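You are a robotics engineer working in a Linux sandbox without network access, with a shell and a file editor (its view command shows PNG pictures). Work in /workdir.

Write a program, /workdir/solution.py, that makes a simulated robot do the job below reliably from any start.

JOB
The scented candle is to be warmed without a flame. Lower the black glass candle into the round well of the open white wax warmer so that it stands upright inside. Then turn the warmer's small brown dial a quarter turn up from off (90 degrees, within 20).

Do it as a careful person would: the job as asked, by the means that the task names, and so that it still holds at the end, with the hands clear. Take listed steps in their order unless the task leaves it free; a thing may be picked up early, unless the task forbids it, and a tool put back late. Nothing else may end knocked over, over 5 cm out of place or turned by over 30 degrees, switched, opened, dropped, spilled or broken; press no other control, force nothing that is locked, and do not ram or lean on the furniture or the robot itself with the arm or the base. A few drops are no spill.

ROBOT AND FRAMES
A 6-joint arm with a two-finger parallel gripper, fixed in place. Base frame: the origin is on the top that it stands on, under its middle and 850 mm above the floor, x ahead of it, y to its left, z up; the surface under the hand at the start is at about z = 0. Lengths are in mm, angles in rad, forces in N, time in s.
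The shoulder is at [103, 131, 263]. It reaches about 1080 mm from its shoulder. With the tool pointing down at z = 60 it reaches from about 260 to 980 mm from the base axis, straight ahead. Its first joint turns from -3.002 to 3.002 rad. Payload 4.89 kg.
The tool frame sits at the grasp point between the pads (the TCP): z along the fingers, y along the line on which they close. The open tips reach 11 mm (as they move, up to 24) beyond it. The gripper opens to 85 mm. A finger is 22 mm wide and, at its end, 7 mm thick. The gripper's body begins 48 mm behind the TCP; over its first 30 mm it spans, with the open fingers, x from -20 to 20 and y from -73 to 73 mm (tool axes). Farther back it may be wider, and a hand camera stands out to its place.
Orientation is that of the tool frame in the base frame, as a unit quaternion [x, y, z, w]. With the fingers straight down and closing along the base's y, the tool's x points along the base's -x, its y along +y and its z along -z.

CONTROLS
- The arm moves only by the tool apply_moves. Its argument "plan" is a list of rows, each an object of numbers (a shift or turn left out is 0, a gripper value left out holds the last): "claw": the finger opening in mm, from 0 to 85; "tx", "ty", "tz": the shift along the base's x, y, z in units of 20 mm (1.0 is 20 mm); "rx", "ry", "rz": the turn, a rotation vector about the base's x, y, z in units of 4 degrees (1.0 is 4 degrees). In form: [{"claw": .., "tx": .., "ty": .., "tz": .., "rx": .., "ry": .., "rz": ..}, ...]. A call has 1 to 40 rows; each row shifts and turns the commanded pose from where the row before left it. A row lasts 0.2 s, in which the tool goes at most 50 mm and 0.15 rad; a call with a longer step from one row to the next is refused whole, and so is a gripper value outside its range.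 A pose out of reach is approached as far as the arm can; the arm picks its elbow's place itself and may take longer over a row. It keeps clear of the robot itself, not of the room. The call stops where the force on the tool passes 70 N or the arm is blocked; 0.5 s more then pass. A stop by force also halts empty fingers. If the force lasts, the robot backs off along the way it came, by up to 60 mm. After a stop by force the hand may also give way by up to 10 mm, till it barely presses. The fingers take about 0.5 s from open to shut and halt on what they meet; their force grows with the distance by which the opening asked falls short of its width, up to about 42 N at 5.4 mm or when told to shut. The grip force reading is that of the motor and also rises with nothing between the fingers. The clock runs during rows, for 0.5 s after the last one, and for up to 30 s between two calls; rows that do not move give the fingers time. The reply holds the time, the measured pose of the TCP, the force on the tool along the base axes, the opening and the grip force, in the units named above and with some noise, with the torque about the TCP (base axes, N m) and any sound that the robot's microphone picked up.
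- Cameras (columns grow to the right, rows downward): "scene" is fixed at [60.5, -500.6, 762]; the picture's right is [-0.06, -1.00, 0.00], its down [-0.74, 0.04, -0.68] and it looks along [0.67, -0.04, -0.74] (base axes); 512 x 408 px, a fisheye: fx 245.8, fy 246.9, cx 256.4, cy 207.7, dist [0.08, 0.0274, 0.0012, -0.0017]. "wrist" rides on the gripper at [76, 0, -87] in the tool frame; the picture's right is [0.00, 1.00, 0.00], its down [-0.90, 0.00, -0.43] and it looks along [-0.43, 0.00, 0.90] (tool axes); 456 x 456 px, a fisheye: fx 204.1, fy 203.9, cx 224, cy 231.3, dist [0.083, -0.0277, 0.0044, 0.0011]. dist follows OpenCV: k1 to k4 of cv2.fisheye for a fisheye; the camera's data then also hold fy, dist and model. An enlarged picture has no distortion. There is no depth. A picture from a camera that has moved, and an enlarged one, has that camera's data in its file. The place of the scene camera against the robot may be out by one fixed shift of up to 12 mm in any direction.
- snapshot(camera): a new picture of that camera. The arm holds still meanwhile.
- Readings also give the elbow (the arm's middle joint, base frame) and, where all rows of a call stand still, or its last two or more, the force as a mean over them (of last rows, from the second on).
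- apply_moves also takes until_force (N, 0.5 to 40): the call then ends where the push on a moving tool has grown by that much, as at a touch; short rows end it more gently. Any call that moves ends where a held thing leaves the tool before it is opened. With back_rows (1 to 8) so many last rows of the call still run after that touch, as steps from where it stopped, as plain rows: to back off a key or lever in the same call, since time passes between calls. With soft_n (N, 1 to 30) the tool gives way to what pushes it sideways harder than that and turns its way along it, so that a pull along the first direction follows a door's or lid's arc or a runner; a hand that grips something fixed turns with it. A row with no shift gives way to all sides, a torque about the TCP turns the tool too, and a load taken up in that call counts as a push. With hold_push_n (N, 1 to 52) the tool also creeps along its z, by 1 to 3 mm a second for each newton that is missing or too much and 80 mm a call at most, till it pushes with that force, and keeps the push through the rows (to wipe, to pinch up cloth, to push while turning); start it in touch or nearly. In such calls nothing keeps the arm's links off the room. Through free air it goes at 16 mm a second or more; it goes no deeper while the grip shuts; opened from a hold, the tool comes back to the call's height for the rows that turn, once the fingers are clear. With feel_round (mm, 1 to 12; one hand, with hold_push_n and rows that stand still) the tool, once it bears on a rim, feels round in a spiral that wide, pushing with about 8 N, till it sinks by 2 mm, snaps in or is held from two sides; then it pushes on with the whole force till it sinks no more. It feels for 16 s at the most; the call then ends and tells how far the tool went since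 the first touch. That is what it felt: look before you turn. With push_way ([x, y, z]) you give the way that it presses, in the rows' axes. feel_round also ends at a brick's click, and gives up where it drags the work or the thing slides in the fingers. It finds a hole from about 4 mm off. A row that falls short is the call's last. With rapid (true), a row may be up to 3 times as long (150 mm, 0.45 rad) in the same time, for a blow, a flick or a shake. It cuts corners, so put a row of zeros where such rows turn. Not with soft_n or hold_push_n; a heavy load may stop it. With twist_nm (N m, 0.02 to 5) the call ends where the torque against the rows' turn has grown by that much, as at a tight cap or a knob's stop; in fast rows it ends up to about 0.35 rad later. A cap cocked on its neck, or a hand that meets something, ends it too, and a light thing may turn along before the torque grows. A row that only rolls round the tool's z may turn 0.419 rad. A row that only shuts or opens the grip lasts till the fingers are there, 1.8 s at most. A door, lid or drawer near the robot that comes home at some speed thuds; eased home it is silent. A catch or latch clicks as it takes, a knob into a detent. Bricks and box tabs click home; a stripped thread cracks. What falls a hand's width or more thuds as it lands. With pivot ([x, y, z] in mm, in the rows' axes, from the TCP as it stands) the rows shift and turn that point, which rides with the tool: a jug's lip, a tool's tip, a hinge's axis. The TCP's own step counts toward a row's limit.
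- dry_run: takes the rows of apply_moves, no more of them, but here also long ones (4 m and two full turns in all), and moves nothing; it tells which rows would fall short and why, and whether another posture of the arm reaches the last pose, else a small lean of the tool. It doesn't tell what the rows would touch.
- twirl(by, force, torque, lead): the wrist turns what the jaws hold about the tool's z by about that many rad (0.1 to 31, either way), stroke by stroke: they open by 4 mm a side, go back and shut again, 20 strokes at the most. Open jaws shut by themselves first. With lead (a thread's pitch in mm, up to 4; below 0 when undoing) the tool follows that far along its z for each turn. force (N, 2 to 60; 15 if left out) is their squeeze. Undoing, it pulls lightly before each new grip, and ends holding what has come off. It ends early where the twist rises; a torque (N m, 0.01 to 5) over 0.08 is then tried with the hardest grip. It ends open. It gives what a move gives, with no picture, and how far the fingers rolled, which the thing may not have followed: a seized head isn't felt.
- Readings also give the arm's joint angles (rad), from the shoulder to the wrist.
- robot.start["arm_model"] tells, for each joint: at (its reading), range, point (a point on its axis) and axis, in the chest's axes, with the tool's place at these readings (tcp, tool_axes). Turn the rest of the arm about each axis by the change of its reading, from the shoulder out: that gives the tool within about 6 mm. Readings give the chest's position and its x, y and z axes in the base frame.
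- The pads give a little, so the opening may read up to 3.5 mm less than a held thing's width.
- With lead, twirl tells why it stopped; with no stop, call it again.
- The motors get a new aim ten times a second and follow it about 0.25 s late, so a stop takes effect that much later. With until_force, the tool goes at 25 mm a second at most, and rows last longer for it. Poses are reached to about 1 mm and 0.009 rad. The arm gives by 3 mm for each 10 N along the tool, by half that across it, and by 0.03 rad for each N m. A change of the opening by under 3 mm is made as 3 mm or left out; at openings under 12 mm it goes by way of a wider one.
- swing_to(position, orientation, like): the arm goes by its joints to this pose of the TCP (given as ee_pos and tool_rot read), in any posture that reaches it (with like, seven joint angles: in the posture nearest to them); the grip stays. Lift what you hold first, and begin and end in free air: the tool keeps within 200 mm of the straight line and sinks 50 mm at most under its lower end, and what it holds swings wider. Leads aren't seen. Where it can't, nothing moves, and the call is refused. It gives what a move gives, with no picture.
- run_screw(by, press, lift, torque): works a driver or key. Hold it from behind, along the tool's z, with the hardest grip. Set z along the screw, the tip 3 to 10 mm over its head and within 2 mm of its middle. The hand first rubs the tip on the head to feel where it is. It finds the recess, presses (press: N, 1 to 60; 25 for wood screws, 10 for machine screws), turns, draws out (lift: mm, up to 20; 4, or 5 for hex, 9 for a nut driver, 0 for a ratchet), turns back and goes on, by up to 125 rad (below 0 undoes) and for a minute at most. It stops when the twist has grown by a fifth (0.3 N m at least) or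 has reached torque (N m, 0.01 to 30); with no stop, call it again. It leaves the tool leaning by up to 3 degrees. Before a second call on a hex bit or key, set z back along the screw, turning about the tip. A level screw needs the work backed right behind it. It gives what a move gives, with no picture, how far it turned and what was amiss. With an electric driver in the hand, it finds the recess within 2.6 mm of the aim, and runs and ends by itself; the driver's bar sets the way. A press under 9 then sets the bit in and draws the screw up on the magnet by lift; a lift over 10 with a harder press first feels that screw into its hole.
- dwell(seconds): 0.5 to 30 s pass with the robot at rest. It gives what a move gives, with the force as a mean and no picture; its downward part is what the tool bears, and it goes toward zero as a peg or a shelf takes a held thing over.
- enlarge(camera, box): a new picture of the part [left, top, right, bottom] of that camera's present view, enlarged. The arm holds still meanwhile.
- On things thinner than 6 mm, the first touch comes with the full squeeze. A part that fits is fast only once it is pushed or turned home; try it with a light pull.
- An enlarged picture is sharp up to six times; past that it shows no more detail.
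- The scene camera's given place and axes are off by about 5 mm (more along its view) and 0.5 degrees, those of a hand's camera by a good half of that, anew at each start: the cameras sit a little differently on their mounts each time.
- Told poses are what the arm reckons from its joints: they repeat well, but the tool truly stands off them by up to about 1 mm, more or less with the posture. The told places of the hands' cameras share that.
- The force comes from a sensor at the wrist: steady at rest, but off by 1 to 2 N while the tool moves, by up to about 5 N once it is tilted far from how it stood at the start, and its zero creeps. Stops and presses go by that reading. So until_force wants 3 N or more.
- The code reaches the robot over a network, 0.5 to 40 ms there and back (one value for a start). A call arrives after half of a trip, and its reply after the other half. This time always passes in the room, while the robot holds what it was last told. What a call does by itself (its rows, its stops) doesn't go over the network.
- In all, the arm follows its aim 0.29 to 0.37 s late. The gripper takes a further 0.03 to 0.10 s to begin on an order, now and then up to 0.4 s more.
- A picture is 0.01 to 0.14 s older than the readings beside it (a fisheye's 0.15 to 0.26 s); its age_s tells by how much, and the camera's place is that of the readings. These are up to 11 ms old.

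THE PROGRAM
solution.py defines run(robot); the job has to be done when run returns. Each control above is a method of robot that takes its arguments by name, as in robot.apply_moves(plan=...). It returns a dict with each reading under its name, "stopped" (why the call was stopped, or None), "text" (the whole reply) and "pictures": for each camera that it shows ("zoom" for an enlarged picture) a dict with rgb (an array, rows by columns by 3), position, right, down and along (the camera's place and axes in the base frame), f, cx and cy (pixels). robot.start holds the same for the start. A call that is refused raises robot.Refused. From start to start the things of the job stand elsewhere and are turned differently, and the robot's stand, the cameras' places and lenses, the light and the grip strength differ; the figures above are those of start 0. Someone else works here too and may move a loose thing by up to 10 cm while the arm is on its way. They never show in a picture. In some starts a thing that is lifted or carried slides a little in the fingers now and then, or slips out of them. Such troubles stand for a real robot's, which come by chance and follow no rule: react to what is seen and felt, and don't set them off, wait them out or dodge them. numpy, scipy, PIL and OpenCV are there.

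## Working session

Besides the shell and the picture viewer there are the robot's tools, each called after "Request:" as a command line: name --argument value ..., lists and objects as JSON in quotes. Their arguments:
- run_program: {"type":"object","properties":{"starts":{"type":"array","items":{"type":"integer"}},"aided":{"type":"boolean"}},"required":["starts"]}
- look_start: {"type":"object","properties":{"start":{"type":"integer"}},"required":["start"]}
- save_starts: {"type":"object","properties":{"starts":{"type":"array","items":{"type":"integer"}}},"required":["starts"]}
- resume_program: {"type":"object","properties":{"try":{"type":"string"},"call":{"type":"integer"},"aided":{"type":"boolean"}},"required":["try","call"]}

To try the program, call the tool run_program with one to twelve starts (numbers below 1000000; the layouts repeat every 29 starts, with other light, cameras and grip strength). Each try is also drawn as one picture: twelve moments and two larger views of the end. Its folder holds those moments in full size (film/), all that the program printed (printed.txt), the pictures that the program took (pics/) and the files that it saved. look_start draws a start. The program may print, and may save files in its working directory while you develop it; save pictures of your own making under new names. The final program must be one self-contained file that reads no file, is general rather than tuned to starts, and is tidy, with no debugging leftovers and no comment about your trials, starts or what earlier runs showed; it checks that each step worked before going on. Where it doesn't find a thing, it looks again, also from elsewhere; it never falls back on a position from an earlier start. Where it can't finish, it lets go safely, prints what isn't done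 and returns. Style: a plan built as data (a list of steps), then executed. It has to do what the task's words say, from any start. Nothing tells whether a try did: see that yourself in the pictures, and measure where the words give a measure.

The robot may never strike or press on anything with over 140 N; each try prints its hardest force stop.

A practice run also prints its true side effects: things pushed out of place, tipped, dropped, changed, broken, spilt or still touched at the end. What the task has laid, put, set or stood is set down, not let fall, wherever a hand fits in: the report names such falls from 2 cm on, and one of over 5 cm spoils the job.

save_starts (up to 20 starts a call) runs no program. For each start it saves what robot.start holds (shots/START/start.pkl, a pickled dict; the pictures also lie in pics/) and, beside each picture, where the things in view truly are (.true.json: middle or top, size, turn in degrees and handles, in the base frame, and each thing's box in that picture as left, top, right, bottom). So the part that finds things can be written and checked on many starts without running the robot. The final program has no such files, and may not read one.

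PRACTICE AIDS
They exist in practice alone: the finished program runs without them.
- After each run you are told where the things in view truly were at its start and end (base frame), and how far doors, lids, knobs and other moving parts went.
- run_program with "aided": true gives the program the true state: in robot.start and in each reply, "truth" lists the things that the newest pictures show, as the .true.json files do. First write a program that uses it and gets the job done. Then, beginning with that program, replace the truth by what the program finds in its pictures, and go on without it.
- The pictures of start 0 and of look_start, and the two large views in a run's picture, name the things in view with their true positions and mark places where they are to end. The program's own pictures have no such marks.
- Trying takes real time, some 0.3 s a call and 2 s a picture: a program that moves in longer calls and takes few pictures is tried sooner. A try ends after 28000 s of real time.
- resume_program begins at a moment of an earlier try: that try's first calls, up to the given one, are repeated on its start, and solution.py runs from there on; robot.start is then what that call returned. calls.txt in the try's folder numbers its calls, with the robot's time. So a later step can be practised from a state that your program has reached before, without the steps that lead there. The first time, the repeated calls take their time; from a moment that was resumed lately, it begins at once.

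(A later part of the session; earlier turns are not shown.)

Request:
run_program --starts '[152,162,163,164,166,167,168,169,170,171,172,173]'

```text
start 152: the program ran to its end; ended at 123 s after 62 calls; force stops 0; side effects: none; picture: runs/028_start152/film.png
truly, at the start (base frame, mm): scented candle middle [217.0, -255.0, 39.0], turned 162.0 degrees; wax pot top [771.0, -134.0, 60.0], turned -45.0 degrees; wax warmer dial middle [718.0, -227.0, 61.0], turned to 0.0 degrees (shut 0.0, open 180.0); cotton buds box middle [536.0, 171.0, 643.0], turned -47.0 degrees; clay mask tube middle [591.0, 101.0, 660.0], turned 141.0 degrees; serum bottle middle [623.0, 136.0, 655.0], turned -132.0 degrees; day cream jar middle [651.0, 61.0, 624.0], turned -45.0 degrees; uv steriliser plug middle [607.0, 268.0, 150.0], turned -45.0 degrees; night cream jar middle [699.0, 111.0, 624.0], turned -47.0 degrees; nail lamp thirty second button middle [544.0, 11.0, 98.0], slid to -0.0 (shut 0.0, open 4.0); uv steriliser lid middle [402.0, 205.0, 64.0], turned to -0.0 degrees (shut 0.0, open 105.0); nail lamp sixty second button middle [583.0, -29.0, 98.0], slid to -0.0 (shut 0.0, open 4.0); uv steriliser start button middle [410.0, 85.0, 43.0], slid to -0.0 (shut 0.0, open 4.0); toothpaste tube middle [690.0, 5.0, 675.0], turned -50.0 degrees; serum bottle middle [722.0, 38.0, 655.0], turned -41.0 degrees; nail lamp middle [583.0, 11.0, 48.0], turned -45.0 degrees
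truly, at the end (base frame, mm): scented candle middle [769.0, -135.0, 99.0], turned 85.0 degrees; wax pot top [771.0, -135.0, 60.0], turned -45.0 degrees; wax warmer dial middle [718.0, -227.0, 61.0], turned to 89.8 degrees (shut 0.0, open 180.0); brush soap bottle pump middle [670.0, -383.0, 171.0], slid to -0.0 (shut 0.0, open 13.0); wax warmer lid middle [822.0, -83.0, 172.0], turned to 88.0 degrees (shut 0.0, open 88.0); make-up brush middle [755.0, -404.0, 82.0], turned -45.0 degrees; wax warmer middle [750.0, -156.0, 49.0], turned -45.0 degrees; make-up brush middle [795.0, -393.0, 82.0], turned -45.0 degrees; brush soap bottle middle [675.0, -378.0, 73.0], turned -45.0 degrees; make-up brush middle [784.0, -433.0, 82.0], turned -45.0 degrees; soaking cup middle [622.0, -339.0, 35.0], turned -45.0 degrees; nail lamp sixty second button middle [583.0, -29.0, 98.0], slid to -0.0 (shut 0.0, open 4.0); wax warmer plug middle [946.0, -72.0, 150.0], turned -45.0 degrees; brush pot middle [778.0, -410.0, 43.0], turned -45.0 degrees; mouth guard middle [559.0, -240.0, 10.0], turned -45.0 degrees; brush washer start button middle [881.0, -338.0, 37.0], slid to -0.0 (shut 0.0, open 4.0)
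truly, parts that move: wax warmer dial turns from 0 (shut) to 180 (open) degrees: 0 at the start, 0 to 89.8 on the way, 89.8 at the end; nail lamp thirty second button slides from 0 (shut) to 4 (open) mm: -0 at the start, -0 to -0 on the way, -0 at the end; uv steriliser lid turns from 0 (shut) to 105 (open) degrees: -0 at the start, -0 to -0 on the way, -0 at the end; nail lamp sixty second button slides from 0 (shut) to 4 (open) mm: -0 at the start, -0 to -0 on the way, -0 at the end; uv steriliser start button slides from 0 (shut) to 4 (open) mm: -0 at the start, -0 to -0 on the way, -0 at the end; brush soap bottle pump slides from 0 (shut) to 13 (open) mm: -0 at the start, -0 to -0 on the way, -0 at the end; wax warmer lid turns from 0 (shut) to 88 (open) degrees: 88 at the start, 88 to 88 on the way, 88 at the end; brush washer start button slides from 0 (shut) to 4 (open) mm: -0 at the start, -0 to -0 on the way, -0 at the end
Done: the candle stands in the well and the dial is seen at 90 degrees.

start 162: the program ran to its end; ended at 97 s after 54 calls; force stops 0; side effects: none; picture: runs/028_start162/film.png
truly, at the start (base frame, mm): scented candle middle [446.0, -328.0, 39.0], turned 136.0 degrees; wax pot top [739.0, -125.0, 60.0], turned 35.0 degrees; wax warmer dial middle [822.0, -193.0, 61.0], turned to 0.0 degrees (shut 0.0, open 180.0); nail lamp sixty second button middle [583.0, -29.0, 98.0], slid to -0.0 (shut 0.0, open 4.0); nail lamp thirty second button middle [544.0, 11.0, 98.0], slid to -0.0 (shut 0.0, open 4.0); wax warmer lid middle [697.0, -66.0, 172.0], turned to 87.8 degrees (shut 0.0, open 88.0); nail polish bottle middle [435.0, -152.0, 38.0], turned -45.0 degrees; nail polish bottle middle [414.0, -131.0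, 38.0], turned -25.0 degrees; nail polish bottle middle [460.0, -177.0, 38.0], turned -35.0 degrees; nail polish bottle middle [389.0, -106.0, 38.0], turned -35.0 degrees; nail polish bottle middle [484.0, -201.0, 38.0], turned -25.0 degrees; nail tip stand middle [509.0, -127.0, 17.0], turned -45.0 degrees; nail polish bottle middle [364.0, -81.0, 38.0], turned -45.0 degrees; nail tip stand middle [438.0, -56.0, 17.0], turned -45.0 degrees; nail lamp middle [583.0, 11.0, 48.0], turned -45.0 degrees; cleaning tablet middle [497.0, -259.0, 7.0], turned -45.0 degrees
truly, at the end (base frame, mm): scented candle middle [742.0, -123.0, 99.0], turned -135.0 degrees; wax pot top [740.0, -126.0, 60.0], turned 35.0 degrees; wax warmer dial middle [822.0, -193.0, 61.0], turned to 90.3 degrees (shut 0.0, open 180.0); wax warmer lid middle [697.0, -66.0, 172.0], turned to 87.9 degrees (shut 0.0, open 88.0); wax warmer plug middle [946.0, -72.0, 150.0], turned -45.0 degrees; wax warmer middle [757.0, -150.0, 49.0], turned 35.0 degrees; wax warmer cord middle [829.0, -53.0, 53.0]; make-up brush middle [795.0, -393.0, 82.0], turned -45.0 degrees; brush soap bottle pump middle [670.0, -383.0, 171.0], slid to -0.0 (shut 0.0, open 13.0); brush washer middle [897.0, -290.0, 63.0], turned -45.0 degrees; brush washer plug middle [1074.0, -199.0, 150.0], turned -45.0 degrees; make-up brush middle [755.0, -404.0, 82.0], turned -45.0 degrees; brush washer start button middle [881.0, -338.0, 37.0], slid to -0.0 (shut 0.0, open 4.0); make-up brush middle [784.0, -433.0, 82.0], turned -45.0 degrees; brush soap bottle middle [675.0, -378.0, 73.0], turned -45.0 degrees; nail lamp plug middle [776.0, 98.0, 150.0], turned -45.0 degrees
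truly, parts that move: wax warmer dial turns from 0 (shut) to 180 (open) degrees: 0 at the start, 0 to 90.3 on the way, 90.3 at the end; nail lamp sixty second button slides from 0 (shut) to 4 (open) mm: -0 at the start, -0 to -0 on the way, -0 at the end; nail lamp thirty second button slides from 0 (shut) to 4 (open) mm: -0 at the start, -0 to -0 on the way, -0 at the end; wax warmer lid turns from 0 (shut) to 88 (open) degrees: 87.8 at the start, 87.8 to 87.9 on the way, 87.9 at the end; brush soap bottle pump slides from 0 (shut) to 13 (open) mm: -0 at the start, -0 to -0 on the way, -0 at the end; brush washer start button slides from 0 (shut) to 4 (open) mm: -0 at the start, -0 to -0 on the way, -0 at the end
Done: the candle stands in the well and the dial is seen at 90 degrees.

start 163: the program ran to its end; ended at 101 s after 58 calls; force stops 0; side effects: none; picture: runs/028_start163/film.png
truly, at the start (base frame, mm): scented candle middle [273.0, -262.0, 39.0], turned 108.0 degrees; wax pot top [806.0, -169.0, 60.0], turned -45.0 degrees; wax warmer dial middle [753.0, -262.0, 61.0], turned to 0.0 degrees (shut 0.0, open 180.0); nail lamp thirty second button middle [579.0, -24.0, 98.0], slid to -0.0 (shut 0.0, open 4.0); nail lamp sixty second button middle [619.0, -64.0, 98.0], slid to -0.0 (shut 0.0, open 4.0); nail lamp middle [619.0, -24.0, 48.0], turned -45.0 degrees; uv steriliser start button middle [445.0, 50.0, 43.0], slid to -0.0 (shut 0.0, open 4.0); uv steriliser plug middle [642.0, 232.0, 150.0], turned -45.0 degrees; nail lamp plug middle [812.0, 63.0, 150.0], turned -45.0 degrees; nail tip stand middle [474.0, -92.0, 17.0], turned -45.0 degrees; uv steriliser lid middle [438.0, 169.0, 64.0], turned to -0.0 degrees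 (shut 0.0, open 105.0); nail tip stand middle [545.0, -162.0, 17.0], turned -45.0 degrees; nail polish bottle middle [424.0, -141.0, 38.0], turned -35.0 degrees; nail polish bottle middle [400.0, -117.0, 38.0], turned -45.0 degrees; nail polish bottle middle [449.0, -166.0, 38.0], turned -25.0 degrees; nail polish bottle middle [470.0, -187.0, 38.0], turned -45.0 degrees
truly, at the end (base frame, mm): scented candle middle [804.0, -171.0, 99.0], turned 123.0 degrees; wax pot top [806.0, -170.0, 60.0], turned -45.0 degrees; wax warmer dial middle [754.0, -263.0, 61.0], turned to 89.5 degrees (shut 0.0, open 180.0); brush soap bottle pump middle [706.0, -418.0, 171.0], slid to -0.0 (shut 0.0, open 13.0); wax warmer lid middle [858.0, -118.0, 172.0], turned to 88.0 degrees (shut 0.0, open 88.0); make-up brush middle [790.0, -440.0, 82.0], turned -45.0 degrees; make-up brush middle [830.0, -428.0, 82.0], turned -45.0 degrees; wax warmer middle [785.0, -191.0, 49.0], turned -45.0 degrees; brush soap bottle middle [711.0, -413.0, 73.0], turned -45.0 degrees; make-up brush middle [820.0, -468.0, 82.0], turned -45.0 degrees; soaking cup middle [658.0, -375.0, 35.0], turned -45.0 degrees; nail lamp sixty second button middle [619.0, -64.0, 98.0], slid to -0.0 (shut 0.0, open 4.0); wax warmer plug middle [982.0, -107.0, 150.0], turned -45.0 degrees; brush pot middle [813.0, -445.0, 43.0], turned -45.0 degrees; mouth guard middle [594.0, -276.0, 10.0], turned -45.0 degrees; brush washer start button middle [916.0, -374.0, 37.0], slid to -0.0 (shut 0.0, open 4.0)
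truly, parts that move: wax warmer dial turns from 0 (shut) to 180 (open) degrees: 0 at the start, 0 to 89.5 on the way, 89.5 at the end; nail lamp thirty second button slides from 0 (shut) to 4 (open) mm: -0 at the start, -0 to -0 on the way, -0 at the end; nail lamp sixty second button slides from 0 (shut) to 4 (open) mm: -0 at the start, -0 to -0 on the way, -0 at the end; uv steriliser start button slides from 0 (shut) to 4 (open) mm: -0 at the start, -0 to -0 on the way, -0 at the end; uv steriliser lid turns from 0 (shut) to 105 (open) degrees: -0 at the start, -0 to -0 on the way, -0 at the end; brush soap bottle pump slides from 0 (shut) to 13 (open) mm: -0 at the start, -0 to -0 on the way, -0 at the end; wax warmer lid turns from 0 (shut) to 88 (open) degrees: 88 at the start, 88 to 88 on the way, 88 at the end; brush washer start button slides from 0 (shut) to 4 (open) mm: -0 at the start, -0 to -0 on the way, -0 at the end
Done: the candle stands in the well and the dial is seen at 88 degrees.

start 164: the program ran to its end; ended at 124 s after 73 calls; force stops 0; side effects: none; picture: runs/028_start164/film.png
truly, at the start (base frame, mm): scented candle middle [419.0, -307.0, 39.0], turned 140.0 degrees; wax pot top [745.0, -195.0, 60.0], turned -118.0 degrees; wax warmer dial middle [641.0, -171.0, 61.0], turned to 0.0 degrees (shut 0.0, open 180.0); nail polish bottle middle [484.0, -201.0, 38.0], turned -25.0 degrees; brush soap bottle pump middle [670.0, -383.0, 171.0], slid to -0.0 (shut 0.0, open 13.0); nail polish bottle middle [460.0, -177.0, 38.0], turned -35.0 degrees; nail polish bottle middle [435.0, -152.0, 38.0], turned -45.0 degrees; cleaning tablet middle [497.0, -259.0, 7.0], turned -45.0 degrees; nail polish bottle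 middle [414.0, -131.0, 38.0], turned -25.0 degrees; cleaning tablet middle [518.0, -281.0, 7.0], turned -45.0 degrees; cleaning tablet middle [540.0, -302.0, 7.0], turned -45.0 degrees; nail polish bottle middle [389.0, -106.0, 38.0], turned -35.0 degrees; mouth guard dish middle [541.0, -258.0, 6.0], turned -45.0 degrees; mouth guard middle [559.0, -240.0, 10.0], turned -45.0 degrees; nail tip stand middle [509.0, -127.0, 17.0], turned -45.0 degrees; nail polish bottle middle [364.0, -81.0, 38.0], turned -45.0 degrees
truly, at the end (base frame, mm): scented candle middle [742.0, -197.0, 99.0], turned 89.0 degrees; wax pot top [744.0, -195.0, 60.0], turned -118.0 degrees; wax warmer dial middle [640.0, -172.0, 61.0], turned to 90.9 degrees (shut 0.0, open 180.0); wax warmer lid middle [808.0, -228.0, 172.0], turned to 87.3 degrees (shut 0.0, open 88.0); nail lamp sixty second button middle [583.0, -29.0, 98.0], slid to -0.0 (shut 0.0, open 4.0); brush soap bottle pump middle [670.0, -383.0, 171.0], slid to -0.0 (shut 0.0, open 13.0); wax warmer middle [718.0, -181.0, 49.0], turned -118.0 degrees; nail lamp thirty second button middle [544.0, 11.0, 98.0], slid to -0.0 (shut 0.0, open 4.0); mouth guard middle [559.0, -240.0, 10.0], turned -45.0 degrees; nail lamp middle [583.0, 11.0, 48.0], turned -45.0 degrees; nail tip stand middle [509.0, -127.0, 17.0], turned -45.0 degrees; nail polish bottle middle [484.0, -201.0, 38.0], turned -25.0 degrees; brush soap bottle middle [675.0, -378.0, 73.0], turned -45.0 degrees; soaking cup middle [622.0, -339.0, 35.0], turned -45.0 degrees; mouth guard dish middle [541.0, -258.0, 6.0], turned -45.0 degrees; nail polish bottle middle [460.0, -177.0, 38.0], turned -35.0 degrees
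truly, parts that move: wax warmer dial turns from 0 (shut) to 180 (open) degrees: 0 at the start, 0 to 90.9 on the way, 90.9 at the end; brush soap bottle pump slides from 0 (shut) to 13 (open) mm: -0 at the start, -0 to -0 on the way, -0 at the end; wax warmer lid turns from 0 (shut) to 88 (open) degrees: 87.3 at the start, 87.3 to 87.3 on the way, 87.3 at the end; nail lamp sixty second button slides from 0 (shut) to 4 (open) mm: -0 at the start, -0 to -0 on the way, -0 at the end; top bench drawer slides from 0 (shut) to 400 (open) mm: 0 at the start, 0 to 0 on the way, 0 at the end; brush washer start button slides from 0 (shut) to 4 (open) mm: -0 at the start, -0 to -0 on the way, -0 at the end; nail lamp thirty second button slides from 0 (shut) to 4 (open) mm: -0 at the start, -0 to -0 on the way, -0 at the end
Could not lift the candle: the candle has slipped out of the fingers.
Done: the candle stands in the well and the dial is seen at 90 degrees.

start 166: the program ran to its end; ended at 105 s after 57 calls; force stops 0; side effects: none; picture: runs/028_start166/film.png
truly, at the start (base frame, mm): scented candle middle [489.0, -358.0, 39.0], turned 44.0 degrees; wax pot top [752.0, -142.0, 60.0], turned -135.0 degrees; wax warmer dial middle [659.0, -88.0, 61.0], turned to 0.0 degrees (shut 0.0, open 180.0); brush soap bottle pump middle [635.0, -348.0, 171.0], slid to -0.0 (shut 0.0, open 13.0); brush soap bottle middle [640.0, -343.0, 73.0], turned -45.0 degrees; soaking cup middle [587.0, -304.0, 35.0], turned -45.0 degrees; make-up brush middle [719.0, -369.0, 82.0], turned -45.0 degrees; cleaning tablet middle [504.0, -267.0, 7.0], turned -45.0 degrees; cleaning tablet middle [483.0, -245.0, 7.0], turned -45.0 degrees; rinsing cup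 middle [619.0, -392.0, 30.0], turned -45.0 degrees; cleaning tablet middle [462.0, -224.0, 7.0], turned -45.0 degrees; mouth guard dish middle [506.0, -223.0, 6.0], turned -45.0 degrees; nail polish bottle middle [449.0, -166.0, 38.0], turned -25.0 degrees; mouth guard middle [523.0, -205.0, 10.0], turned -45.0 degrees; make-up brush middle [749.0, -398.0, 82.0], turned -45.0 degrees; make-up brush middle [759.0, -358.0, 82.0], turned -45.0 degrees
truly, at the end (base frame, mm): scented candle middle [751.0, -143.0, 99.0], turned -64.0 degrees; wax pot top [751.0, -142.0, 60.0], turned -135.0 degrees; wax warmer dial middle [659.0, -89.0, 61.0], turned to 90.6 degrees (shut 0.0, open 180.0); wax warmer lid middle [803.0, -194.0, 172.0], turned to 87.9 degrees (shut 0.0, open 88.0); nail lamp sixty second button middle [548.0, 6.0, 98.0], slid to -0.0 (shut 0.0, open 4.0); wax warmer middle [730.0, -121.0, 49.0], turned -135.0 degrees; nail lamp plug middle [741.0, 133.0, 150.0], turned -45.0 degrees; nail lamp thirty second button middle [508.0, 46.0, 98.0], slid to -0.0 (shut 0.0, open 4.0); nail lamp middle [548.0, 46.0, 48.0], turned -45.0 degrees; wax warmer plug middle [911.0, -37.0, 150.0], turned -45.0 degrees; brush soap bottle pump middle [635.0, -348.0, 171.0], slid to -0.0 (shut 0.0, open 13.0); wax warmer cord middle [852.0, -137.0, 52.0]; mouth guard middle [523.0, -205.0, 10.0], turned -45.0 degrees; nail tip stand middle [474.0, -92.0, 17.0], turned -45.0 degrees; nail lamp cord middle [695.0, 118.0, 29.0]; brush soap bottle middle [640.0, -343.0, 73.0], turned -45.0 degrees
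truly, parts that move: wax warmer dial turns from 0 (shut) to 180 (open) degrees: 0 at the start, 0 to 90.6 on the way, 90.6 at the end; brush soap bottle pump slides from 0 (shut) to 13 (open) mm: -0 at the start, -0 to -0 on the way, -0 at the end; wax warmer lid turns from 0 (shut) to 88 (open) degrees: 87.9 at the start, 87.9 to 87.9 on the way, 87.9 at the end; nail lamp sixty second button slides from 0 (shut) to 4 (open) mm: -0 at the start, -0 to -0 on the way, -0 at the end; brush washer start button slides from 0 (shut) to 4 (open) mm: -0 at the start, -0 to -0 on the way, -0 at the end; nail lamp thirty second button slides from 0 (shut) to 4 (open) mm: -0 at the start, -0 to -0 on the way, -0 at the end
Done: the candle stands in the well and the dial is seen at 90 degrees.

start 167: the program ran to its end; ended at 98 s after 54 calls; force stops 0; side effects: none; picture: runs/028_start167/film.png
truly, at the start (base frame, mm): scented candle middle [479.0, -526.0, 39.0], turned 20.0 degrees; wax pot top [772.0, -164.0, 60.0], turned -120.0 degrees; wax warmer dial middle [669.0, -136.0, 61.0], turned to 0.0 degrees (shut 0.0, open 180.0)
truly, at the end (base frame, mm): scented candle middle [768.0, -166.0, 99.0], turned -58.0 degrees; wax pot top [771.0, -165.0, 60.0], turned -120.0 degrees; wax warmer dial middle [668.0, -137.0, 61.0], turned to 90.7 degrees (shut 0.0, open 180.0); wax warmer lid middle [834.0, -201.0, 172.0], turned to 88.0 degrees (shut 0.0, open 88.0); nail lamp sixty second button middle [583.0, -29.0, 98.0], slid to -0.0 (shut 0.0, open 4.0); wax warmer middle [745.0, -150.0, 49.0], turned -120.0 degrees; nail lamp thirty second button middle [544.0, 11.0, 98.0], slid to -0.0 (shut 0.0, open 4.0); brush soap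 bottle pump middle [670.0, -383.0, 171.0], slid to -0.0 (shut 0.0, open 13.0); nail lamp middle [583.0, 11.0, 48.0], turned -45.0 degrees; nail lamp plug middle [776.0, 98.0, 150.0], turned -45.0 degrees; mouth guard middle [559.0, -240.0, 10.0], turned -45.0 degrees; nail tip stand middle [509.0, -127.0, 17.0], turned -45.0 degrees; wax warmer plug middle [946.0, -72.0, 150.0], turned -45.0 degrees; wax warmer cord middle [894.0, -174.0, 66.0]; nail polish bottle middle [484.0, -202.0, 38.0], turned -25.0 degrees; brush soap bottle middle [675.0, -378.0, 73.0], turned -45.0 degrees
truly, parts that move: wax warmer dial turns from 0 (shut) to 180 (open) degrees: 0 at the start, 0 to 90.7 on the way, 90.7 at the end; brush soap bottle pump slides from 0 (shut) to 13 (open) mm: -0 at the start, -0 to -0 on the way, -0 at the end; wax warmer lid turns from 0 (shut) to 88 (open) degrees: 88 at the start, 88 to 88 on the way, 88 at the end; nail lamp sixty second button slides from 0 (shut) to 4 (open) mm: -0 at the start, -0 to -0 on the way, -0 at the end; brush washer start button slides from 0 (shut) to 4 (open) mm: -0 at the start, -0 to -0 on the way, -0 at the end; nail lamp thirty second button slides from 0 (shut) to 4 (open) mm: -0 at the start, -0 to -0 on the way, -0 at the end
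Done: the candle stands in the well and the dial is seen at 90 degrees.

start 168: the program ran to its end; ended at 99 s after 56 calls; force stops 0; side effects: none; picture: runs/028_start168/film.png
truly, at the start (base frame, mm): scented candle middle [330.0, -351.0, 39.0], turned -22.0 degrees; wax pot top [819.0, -200.0, 60.0], turned -128.0 degrees; wax warmer dial middle [720.0, -160.0, 61.0], turned to 0.0 degrees (shut 0.0, open 180.0); nail lamp sixty second button middle [619.0, -64.0, 98.0], slid to -0.0 (shut 0.0, open 4.0); brush soap bottle pump middle [706.0, -418.0, 171.0], slid to -0.0 (shut 0.0, open 13.0); nail lamp thirty second button middle [579.0, -24.0, 98.0], slid to -0.0 (shut 0.0, open 4.0); nail polish bottle middle [520.0, -237.0, 38.0], turned -25.0 degrees; nail polish bottle middle [495.0, -212.0, 38.0], turned -35.0 degrees; nail polish bottle middle [470.0, -187.0, 38.0], turned -45.0 degrees; nail tip stand middle [545.0, -162.0, 17.0], turned -45.0 degrees; nail polish bottle middle [449.0, -166.0, 38.0], turned -25.0 degrees; mouth guard middle [594.0, -276.0, 10.0], turned -45.0 degrees; cleaning tablet middle [533.0, -295.0, 7.0], turned -45.0 degrees; day cream jar middle [686.0, 26.0, 624.0], turned -45.0 degrees; nail lamp middle [619.0, -24.0, 48.0], turned -45.0 degrees; wax warmer lid middle [877.0, -245.0, 172.0], turned to 88.0 degrees (shut 0.0, open 88.0)
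truly, at the end (base frame, mm): scented candle middle [817.0, -202.0, 99.0], turned -87.0 degrees; wax pot top [819.0, -200.0, 60.0], turned -127.0 degrees; wax warmer dial middle [720.0, -160.0, 61.0], turned to 90.5 degrees (shut 0.0, open 180.0); wax warmer lid middle [877.0, -245.0, 172.0], turned to 88.0 degrees (shut 0.0, open 88.0); nail lamp sixty second button middle [619.0, -64.0, 98.0], slid to -0.0 (shut 0.0, open 4.0); wax warmer middle [795.0, -182.0, 49.0], turned -127.0 degrees; nail lamp thirty second button middle [579.0, -24.0, 98.0], slid to -0.0 (shut 0.0, open 4.0); nail lamp plug middle [812.0, 63.0, 150.0], turned -45.0 degrees; nail lamp middle [619.0, -24.0, 48.0], turned -45.0 degrees; brush soap bottle pump middle [706.0, -418.0, 171.0], slid to -0.0 (shut 0.0, open 13.0); wax warmer plug middle [982.0, -107.0, 150.0], turned -45.0 degrees; nail tip stand middle [545.0, -162.0, 17.0], turned -45.0 degrees; mouth guard middle [594.0, -276.0, 10.0], turned -45.0 degrees; wax warmer cord middle [932.0, -200.0, 46.0]; nail lamp cord middle [765.0, 48.0, 29.0]; nail polish bottle middle [520.0, -237.0, 38.0], turned -25.0 degrees
truly, parts that move: wax warmer dial turns from 0 (shut) to 180 (open) degrees: 0 at the start, 0 to 90.5 on the way, 90.5 at the end; nail lamp sixty second button slides from 0 (shut) to 4 (open) mm: -0 at the start, -0 to -0 on the way, -0 at the end; brush soap bottle pump slides from 0 (shut) to 13 (open) mm: -0 at the start, -0 to -0 on the way, -0 at the end; nail lamp thirty second button slides from 0 (shut) to 4 (open) mm: -0 at the start, -0 to -0 on the way, -0 at the end; wax warmer lid turns from 0 (shut) to 88 (open) degrees: 88 at the start, 88 to 88 on the way, 88 at the end; top bench drawer slides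 from 0 (shut) to 400 (open) mm: 0 at the start, 0 to 0 on the way, 0 at the end; brush washer start button slides from 0 (shut) to 4 (open) mm: -0 at the start, -0 to -0 on the way, -0 at the end
Done: the candle stands in the well and the dial is seen at 90 degrees.

start 169: the program ran to its end; ended at 94 s after 54 calls; force stops 0; side effects: none; picture: runs/028_start169/film.png
truly, at the start (base frame, mm): scented candle middle [477.0, -385.0, 39.0], turned -38.0 degrees; wax pot top [735.0, -99.0, 60.0], turned -45.0 degrees; wax warmer dial middle [682.0, -191.0, 61.0], turned to 0.0 degrees (shut 0.0, open 180.0); brush soap bottle pump middle [635.0, -348.0, 171.0], slid to -0.0 (shut 0.0, open 13.0); brush soap bottle middle [640.0, -343.0, 73.0], turned -45.0 degrees; make-up brush middle [720.0, -369.0, 82.0], turned -45.0 degrees; make-up brush middle [759.0, -358.0, 82.0], turned -45.0 degrees; soaking cup middle [587.0, -304.0, 35.0], turned -45.0 degrees; make-up brush middle [749.0, -398.0, 82.0], turned -45.0 degrees; mouth guard middle [523.0, -205.0, 10.0], turned -45.0 degrees; cleaning tablet middle [504.0, -266.0, 7.0], turned -45.0 degrees; wax warmer lid middle [787.0, -47.0, 172.0], turned to 88.0 degrees (shut 0.0, open 88.0); rinsing cup middle [619.0, -392.0, 30.0], turned -45.0 degrees; mouth guard dish middle [506.0, -223.0, 6.0], turned -45.0 degrees; cleaning tablet middle [483.0, -245.0, 7.0], turned -45.0 degrees; nail polish bottle middle [449.0, -166.0, 38.0], turned -25.0 degrees
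truly, at the end (base frame, mm): scented candle middle [737.0, -100.0, 99.0], turned -54.0 degrees; wax pot top [735.0, -99.0, 60.0], turned -45.0 degrees; wax warmer dial middle [682.0, -191.0, 61.0], turned to 89.5 degrees (shut 0.0, open 180.0); brush soap bottle pump middle [635.0, -348.0, 171.0], slid to -0.0 (shut 0.0, open 13.0); wax warmer lid middle [787.0, -47.0, 172.0], turned to 88.0 degrees (shut 0.0, open 88.0); make-up brush middle [720.0, -369.0, 82.0], turned -45.0 degrees; wax warmer middle [714.0, -120.0, 49.0], turned -45.0 degrees; make-up brush middle [759.0, -358.0, 82.0], turned -45.0 degrees; brush soap bottle middle [640.0, -343.0, 73.0], turned -45.0 degrees; make-up brush middle [749.0, -398.0, 82.0], turned -45.0 degrees; soaking cup middle [587.0, -304.0, 35.0], turned -45.0 degrees; nail lamp sixty second button middle [548.0, 7.0, 98.0], slid to -0.0 (shut 0.0, open 4.0); wax warmer plug middle [911.0, -36.0, 150.0], turned -45.0 degrees; brush pot middle [743.0, -374.0, 43.0], turned -45.0 degrees; mouth guard middle [523.0, -205.0, 10.0], turned -45.0 degrees; brush washer start button middle [845.0, -303.0, 37.0], slid to -0.0 (shut 0.0, open 4.0)
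truly, parts that move: wax warmer dial turns from 0 (shut) to 180 (open) degrees: 0 at the start, 0 to 89.5 on the way, 89.5 at the end; brush soap bottle pump slides from 0 (shut) to 13 (open) mm: -0 at the start, -0 to -0 on the way, -0 at the end; wax warmer lid turns from 0 (shut) to 88 (open) degrees: 88 at the start, 88 to 88 on the way, 88 at the end; nail lamp sixty second button slides from 0 (shut) to 4 (open) mm: -0 at the start, -0 to -0 on the way, -0 at the end; nail lamp thirty second button slides from 0 (shut) to 4 (open) mm: -0 at the start, -0 to -0 on the way, -0 at the end; top bench drawer slides from 0 (shut) to 400 (open) mm: 0 at the start, 0 to 0 on the way, 0 at the end; brush washer start button slides from 0 (shut) to 4 (open) mm: -0 at the start, -0 to -0 on the way, -0 at the end
Done: the candle stands in the well and the dial is seen at 88 degrees.

start 170: the program ran to its end; ended at 96 s after 56 calls; force stops 0; side effects: none; picture: runs/028_start170/film.png
truly, at the start (base frame, mm): scented candle middle [353.0, -281.0, 39.0], turned 67.0 degrees; wax pot top [815.0, -203.0, 60.0], turned -36.0 degrees; wax warmer dial middle [777.0, -303.0, 61.0], turned to 0.0 degrees (shut 0.0, open 180.0); nail lamp thirty second button middle [579.0, -24.0, 98.0], slid to -0.0 (shut 0.0, open 4.0); nail lamp sixty second button middle [619.0, -64.0, 98.0], slid to -0.0 (shut 0.0, open 4.0); day cream jar middle [686.0, 26.0, 624.0], turned -45.0 degrees; clay mask tube middle [627.0, 66.0, 660.0], turned 141.0 degrees; nail lamp middle [619.0, -24.0, 48.0], turned -45.0 degrees; nail polish bottle middle [470.0, -187.0, 38.0], turned -45.0 degrees; nail polish bottle middle [449.0, -166.0, 38.0], turned -25.0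 degrees; toothpaste tube middle [725.0, -30.0, 675.0], turned -50.0 degrees; nail polish bottle middle [495.0, -212.0, 38.0], turned -35.0 degrees; nail polish bottle middle [424.0, -141.0, 38.0], turned -35.0 degrees; nail tip stand middle [545.0, -162.0, 17.0], turned -45.0 degrees; nail polish bottle middle [520.0, -237.0, 38.0], turned -25.0 degrees; nail tip stand middle [474.0, -92.0, 17.0], turned -45.0 degrees
truly, at the end (base frame, mm): scented candle middle [816.0, -206.0, 99.0], turned 100.0 degrees; wax pot top [815.0, -203.0, 60.0], turned -36.0 degrees; wax warmer dial middle [777.0, -303.0, 61.0], turned to 89.4 degrees (shut 0.0, open 180.0); brush soap bottle pump middle [706.0, -418.0, 171.0], slid to -0.0 (shut 0.0, open 13.0); wax warmer lid middle [858.0, -144.0, 172.0], turned to 88.0 degrees (shut 0.0, open 88.0); make-up brush middle [830.0, -428.0, 82.0], turned -45.0 degrees; make-up brush middle [790.0, -440.0, 82.0], turned -45.0 degrees; brush soap bottle middle [711.0, -413.0, 73.0], turned -45.0 degrees; make-up brush middle [820.0, -468.0, 82.0], turned -45.0 degrees; wax warmer middle [797.0, -227.0, 49.0], turned -36.0 degrees; brush pot middle [813.0, -445.0, 43.0], turned -45.0 degrees; soaking cup middle [658.0, -375.0, 35.0], turned -45.0 degrees; brush washer start button middle [916.0, -374.0, 37.0], slid to -0.0 (shut 0.0, open 4.0); brush washer middle [933.0, -326.0, 63.0], turned -45.0 degrees; wax warmer plug middle [982.0, -107.0, 150.0], turned -45.0 degrees; rinsing cup middle [690.0, -463.0, 30.0], turned -45.0 degrees
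truly, parts that move: wax warmer dial turns from 0 (shut) to 180 (open) degrees: 0 at the start, 0 to 89.5 on the way, 89.4 at the end; nail lamp thirty second button slides from 0 (shut) to 4 (open) mm: -0 at the start, -0 to -0 on the way, -0 at the end; nail lamp sixty second button slides from 0 (shut) to 4 (open) mm: -0 at the start, -0 to -0 on the way, -0 at the end; uv steriliser start button slides from 0 (shut) to 4 (open) mm: -0 at the start, -0 to -0 on the way, -0 at the end; wax warmer lid turns from 0 (shut) to 88 (open) degrees: 88 at the start, 88 to 88 on the way, 88 at the end; brush soap bottle pump slides from 0 (shut) to 13 (open) mm: -0 at the start, -0 to -0 on the way, -0 at the end; brush washer start button slides from 0 (shut) to 4 (open) mm: -0 at the start, -0 to -0 on the way, -0 at the end
Done: the candle stands in the well and the dial is seen at 90 degrees.

start 171: the program ran to its end; ended at 104 s after 58 calls; force stops 0; side effects: none; picture: runs/028_start171/film.png
truly, at the start (base frame, mm): scented candle middle [297.0, -191.0, 39.0], turned 156.0 degrees; wax pot top [774.0, -188.0, 60.0], turned -141.0 degrees; brush soap bottle pump middle [670.0, -383.0, 171.0], slid to -0.0 (shut 0.0, open 13.0); nail polish bottle middle [484.0, -201.0, 38.0], turned -25.0 degrees; nail polish bottle middle [460.0, -177.0, 38.0], turned -35.0 degrees
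truly, at the end (base frame, mm): scented candle middle [772.0, -189.0, 99.0], turned 65.0 degrees; wax pot top [774.0, -188.0, 60.0], turned -141.0 degrees; wax warmer dial middle [688.0, -125.0, 61.0], turned to 90.1 degrees (shut 0.0, open 180.0); wax warmer lid middle [820.0, -244.0, 172.0], turned to 87.5 degrees (shut 0.0, open 88.0); nail lamp sixty second button middle [583.0, -29.0, 98.0], slid to -0.0 (shut 0.0, open 4.0); wax warmer middle [755.0, -165.0, 49.0], turned -141.0 degrees; nail lamp thirty second button middle [544.0, 11.0, 98.0], slid to -0.0 (shut 0.0, open 4.0); nail lamp plug middle [776.0, 98.0, 150.0], turned -45.0 degrees; nail lamp middle [583.0, 11.0, 48.0], turned -45.0 degrees; brush soap bottle pump middle [670.0, -383.0, 171.0], slid to -0.0 (shut 0.0, open 13.0); wax warmer plug middle [946.0, -72.0, 150.0], turned -45.0 degrees; wax warmer cord middle [874.0, -172.0, 58.0]; nail tip stand middle [509.0, -127.0, 17.0], turned -45.0 degrees; mouth guard middle [559.0, -240.0, 10.0], turned -45.0 degrees; nail lamp cord middle [730.0, 83.0, 29.0]; brush soap bottle middle [675.0, -378.0, 73.0], turned -45.0 degrees
truly, parts that move: brush soap bottle pump slides from 0 (shut) to 13 (open) mm: -0 at the start, -0 to -0 on the way, -0 at the end; wax warmer lid turns from 0 (shut) to 88 (open) degrees: 87.5 at the start, 87.5 to 87.5 on the way, 87.5 at the end; wax warmer dial turns from 0 (shut) to 180 (open) degrees: 0 at the start, 0 to 90.1 on the way, 90.1 at the end; nail lamp sixty second button slides from 0 (shut) to 4 (open) mm: -0 at the start, -0 to -0 on the way, -0 at the end; nail lamp thirty second button slides from 0 (shut) to 4 (open) mm: -0 at the start, -0 to -0 on the way, -0 at the end; brush washer start button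 slides from 0 (shut) to 4 (open) mm: -0 at the start, -0 to -0 on the way, -0 at the end
Done: the candle stands in the well and the dial is seen at 90 degrees.

start 172: the program ran to its end; ended at 106 s after 58 calls; force stops 0; side effects: none; picture: runs/028_start172/film.png
truly, at the start (base frame, mm): scented candle middle [192.0, -290.0, 39.0], turned -77.0 degrees; wax pot top [770.0, -191.0, 60.0], turned -115.0 degrees; wax warmer dial middle [665.0, -174.0, 61.0], turned to 0.0 degrees (shut 0.0, open 180.0); day cream jar middle [651.0, 61.0, 624.0], turned -45.0 degrees; nail lamp thirty second button middle [544.0, 11.0, 98.0], slid to -0.0 (shut 0.0, open 4.0); cotton buds box middle [536.0, 171.0, 643.0], turned -47.0 degrees; nail lamp sixty second button middle [583.0, -29.0, 98.0], slid to -0.0 (shut 0.0, open 4.0); toothpaste tube middle [690.0, 5.0, 675.0], turned -50.0 degrees; night cream jar middle [476.0, 233.0, 624.0], turned -47.0 degrees; serum bottle middle [722.0, 38.0, 655.0], turned -41.0 degrees; nail lamp middle [583.0, 11.0, 48.0], turned -45.0 degrees; uv steriliser start button middle [410.0, 85.0, 43.0], slid to -0.0 (shut 0.0, open 4.0); nail tip stand middle [438.0, -56.0, 17.0], turned -45.0 degrees; cotton pad pack middle [748.0, -32.0, 675.0], turned -45.0 degrees; nail polish bottle middle [389.0, -106.0, 38.0], turned -35.0 degrees; nail polish bottle middle [414.0, -131.0, 38.0], turned -25.0 degrees
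truly, at the end (base frame, mm): scented candle middle [770.0, -188.0, 99.0], turned -148.0 degrees; wax warmer dial middle [665.0, -174.0, 61.0], turned to 90.0 degrees (shut 0.0, open 180.0); wax warmer lid middle [837.0, -222.0, 172.0], turned to 88.0 degrees (shut 0.0, open 88.0); brush soap bottle pump middle [670.0, -383.0, 171.0], slid to -0.0 (shut 0.0, open 13.0); nail lamp sixty second button middle [583.0, -29.0, 98.0], slid to -0.0 (shut 0.0, open 4.0); wax warmer middle [743.0, -179.0, 49.0], turned -115.0 degrees; nail lamp thirty second button middle [544.0, 11.0, 98.0], slid to -0.0 (shut 0.0, open 4.0); mouth guard middle [559.0, -240.0, 10.0], turned -45.0 degrees; brush soap bottle middle [675.0, -378.0, 73.0], turned -45.0 degrees; nail lamp middle [583.0, 11.0, 48.0], turned -45.0 degrees; soaking cup middle [622.0, -339.0, 35.0], turned -45.0 degrees; make-up brush middle [755.0, -404.0, 82.0], turned -45.0 degrees; nail tip stand middle [509.0, -127.0, 17.0], turned -45.0 degrees; nail polish bottle middle [484.0, -201.0, 38.0], turned -25.0 degrees; mouth guard dish middle [541.0, -258.0, 6.0], turned -45.0 degrees; make-up brush middle [795.0, -393.0, 82.0], turned -45.0 degrees
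truly, parts that move: wax warmer dial turns from 0 (shut) to 180 (open) degrees: 0 at the start, 0 to 90.1 on the way, 90 at the end; nail lamp thirty second button slides from 0 (shut) to 4 (open) mm: -0 at the start, -0 to -0 on the way, -0 at the end; nail lamp sixty second button slides from 0 (shut) to 4 (open) mm: -0 at the start, -0 to -0 on the way, -0 at the end; uv steriliser start button slides from 0 (shut) to 4 (open) mm: -0 at the start, -0 to -0 on the way, -0 at the end; brush soap bottle pump slides from 0 (shut) to 13 (open) mm: -0 at the start, -0 to -0 on the way, -0 at the end; wax warmer lid turns from 0 (shut) to 88 (open) degrees: 88 at the start, 88 to 88 on the way, 88 at the end; brush washer start button slides from 0 (shut) to 4 (open) mm: -0 at the start, -0 to -0 on the way, -0 at the end
Done: the candle stands in the well and the dial is seen at 90 degrees.

start 173: the program ran to its end; ended at 99 s after 58 calls; force stops 0; side effects: none; picture: runs/028_start173/film.png
truly, at the start (base frame, mm): scented candle middle [405.0, -341.0, 39.0], turned 10.0 degrees; wax pot top [711.0, -116.0, 60.0], turned -31.0 degrees; wax warmer dial middle [682.0, -219.0, 61.0], turned to 0.0 degrees (shut 0.0, open 180.0); night cream jar middle [440.0, 268.0, 624.0], turned -47.0 degrees; cotton buds box middle [500.0, 207.0, 643.0], turned -47.0 degrees; tooth picks box middle [374.0, 312.0, 645.0], turned 136.0 degrees; dental floss box middle [400.0, 340.0, 635.0], turned -41.0 degrees; uv steriliser lid middle [367.0, 240.0, 64.0], turned to -0.0 degrees (shut 0.0, open 105.0); dental floss box middle [325.0, 358.0, 635.0], turned -50.0 degrees; uv steriliser start button middle [375.0, 120.0, 43.0], slid to -0.0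 (shut 0.0, open 4.0); nail lamp thirty second button middle [508.0, 46.0, 98.0], slid to -0.0 (shut 0.0, open 4.0); uv steriliser plug middle [571.0, 303.0, 150.0], turned -45.0 degrees; uv steriliser middle [353.0, 226.0, 29.0], turned -45.0 degrees; kids paste tube middle [284.0, 409.0, 655.0], turned -42.0 degrees; pocket comb middle [280.0, 96.0, 7.0], turned -45.0 degrees; nail lamp middle [548.0, 46.0, 48.0], turned -45.0 degrees
truly, at the end (base frame, mm): scented candle middle [710.0, -117.0, 99.0], turned 26.0 degrees; wax pot top [711.0, -116.0, 60.0], turned -31.0 degrees; wax warmer dial middle [682.0, -219.0, 61.0], turned to 89.7 degrees (shut 0.0, open 180.0); brush soap bottle pump middle [635.0, -348.0, 171.0], slid to -0.0 (shut 0.0, open 13.0); wax warmer lid middle [748.0, -54.0, 172.0], turned to 88.0 degrees (shut 0.0, open 88.0); make-up brush middle [720.0, -369.0, 82.0], turned -45.0 degrees; make-up brush middle [759.0, -358.0, 82.0], turned -45.0 degrees; brush soap bottle middle [640.0, -343.0, 73.0], turned -45.0 degrees; wax warmer middle [695.0, -142.0, 49.0], turned -31.0 degrees; make-up brush middle [749.0, -398.0, 82.0], turned -45.0 degrees; soaking cup middle [587.0, -304.0, 35.0], turned -45.0 degrees; brush pot middle [743.0, -374.0, 43.0], turned -45.0 degrees; brush washer start button middle [845.0, -303.0, 37.0], slid to -0.0 (shut 0.0, open 4.0); brush washer middle [862.0, -255.0, 63.0], turned -45.0 degrees; mouth guard middle [523.0, -205.0, 10.0], turned -45.0 degrees; rinsing cup middle [619.0, -392.0, 30.0], turned -45.0 degrees
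truly, parts that move: wax warmer dial turns from 0 (shut) to 180 (open) degrees: 0 at the start, 0 to 90 on the way, 89.7 at the end; uv steriliser lid turns from 0 (shut) to 105 (open) degrees: -0 at the start, -0 to -0 on the way, -0 at the end; uv steriliser start button slides from 0 (shut) to 4 (open) mm: -0 at the start, -0 to -0 on the way, -0 at the end; nail lamp thirty second button slides from 0 (shut) to 4 (open) mm: -0 at the start, -0 to -0 on the way, -0 at the end; brush soap bottle pump slides from 0 (shut) to 13 (open) mm: -0 at the start, -0 to -0 on the way, -0 at the end; wax warmer lid turns from 0 (shut) to 88 (open) degrees: 88 at the start, 88 to 88 on the way, 88 at the end; nail lamp sixty second button slides from 0 (shut) to 4 (open) mm: -0 at the start, -0 to -0 on the way, -0 at the end; top bench drawer slides from 0 (shut) to 400 (open) mm: 0 at the start, 0 to 0 on the way, 0 at the end
Done: the candle stands in the well and the dial is seen at 90 degrees.
```

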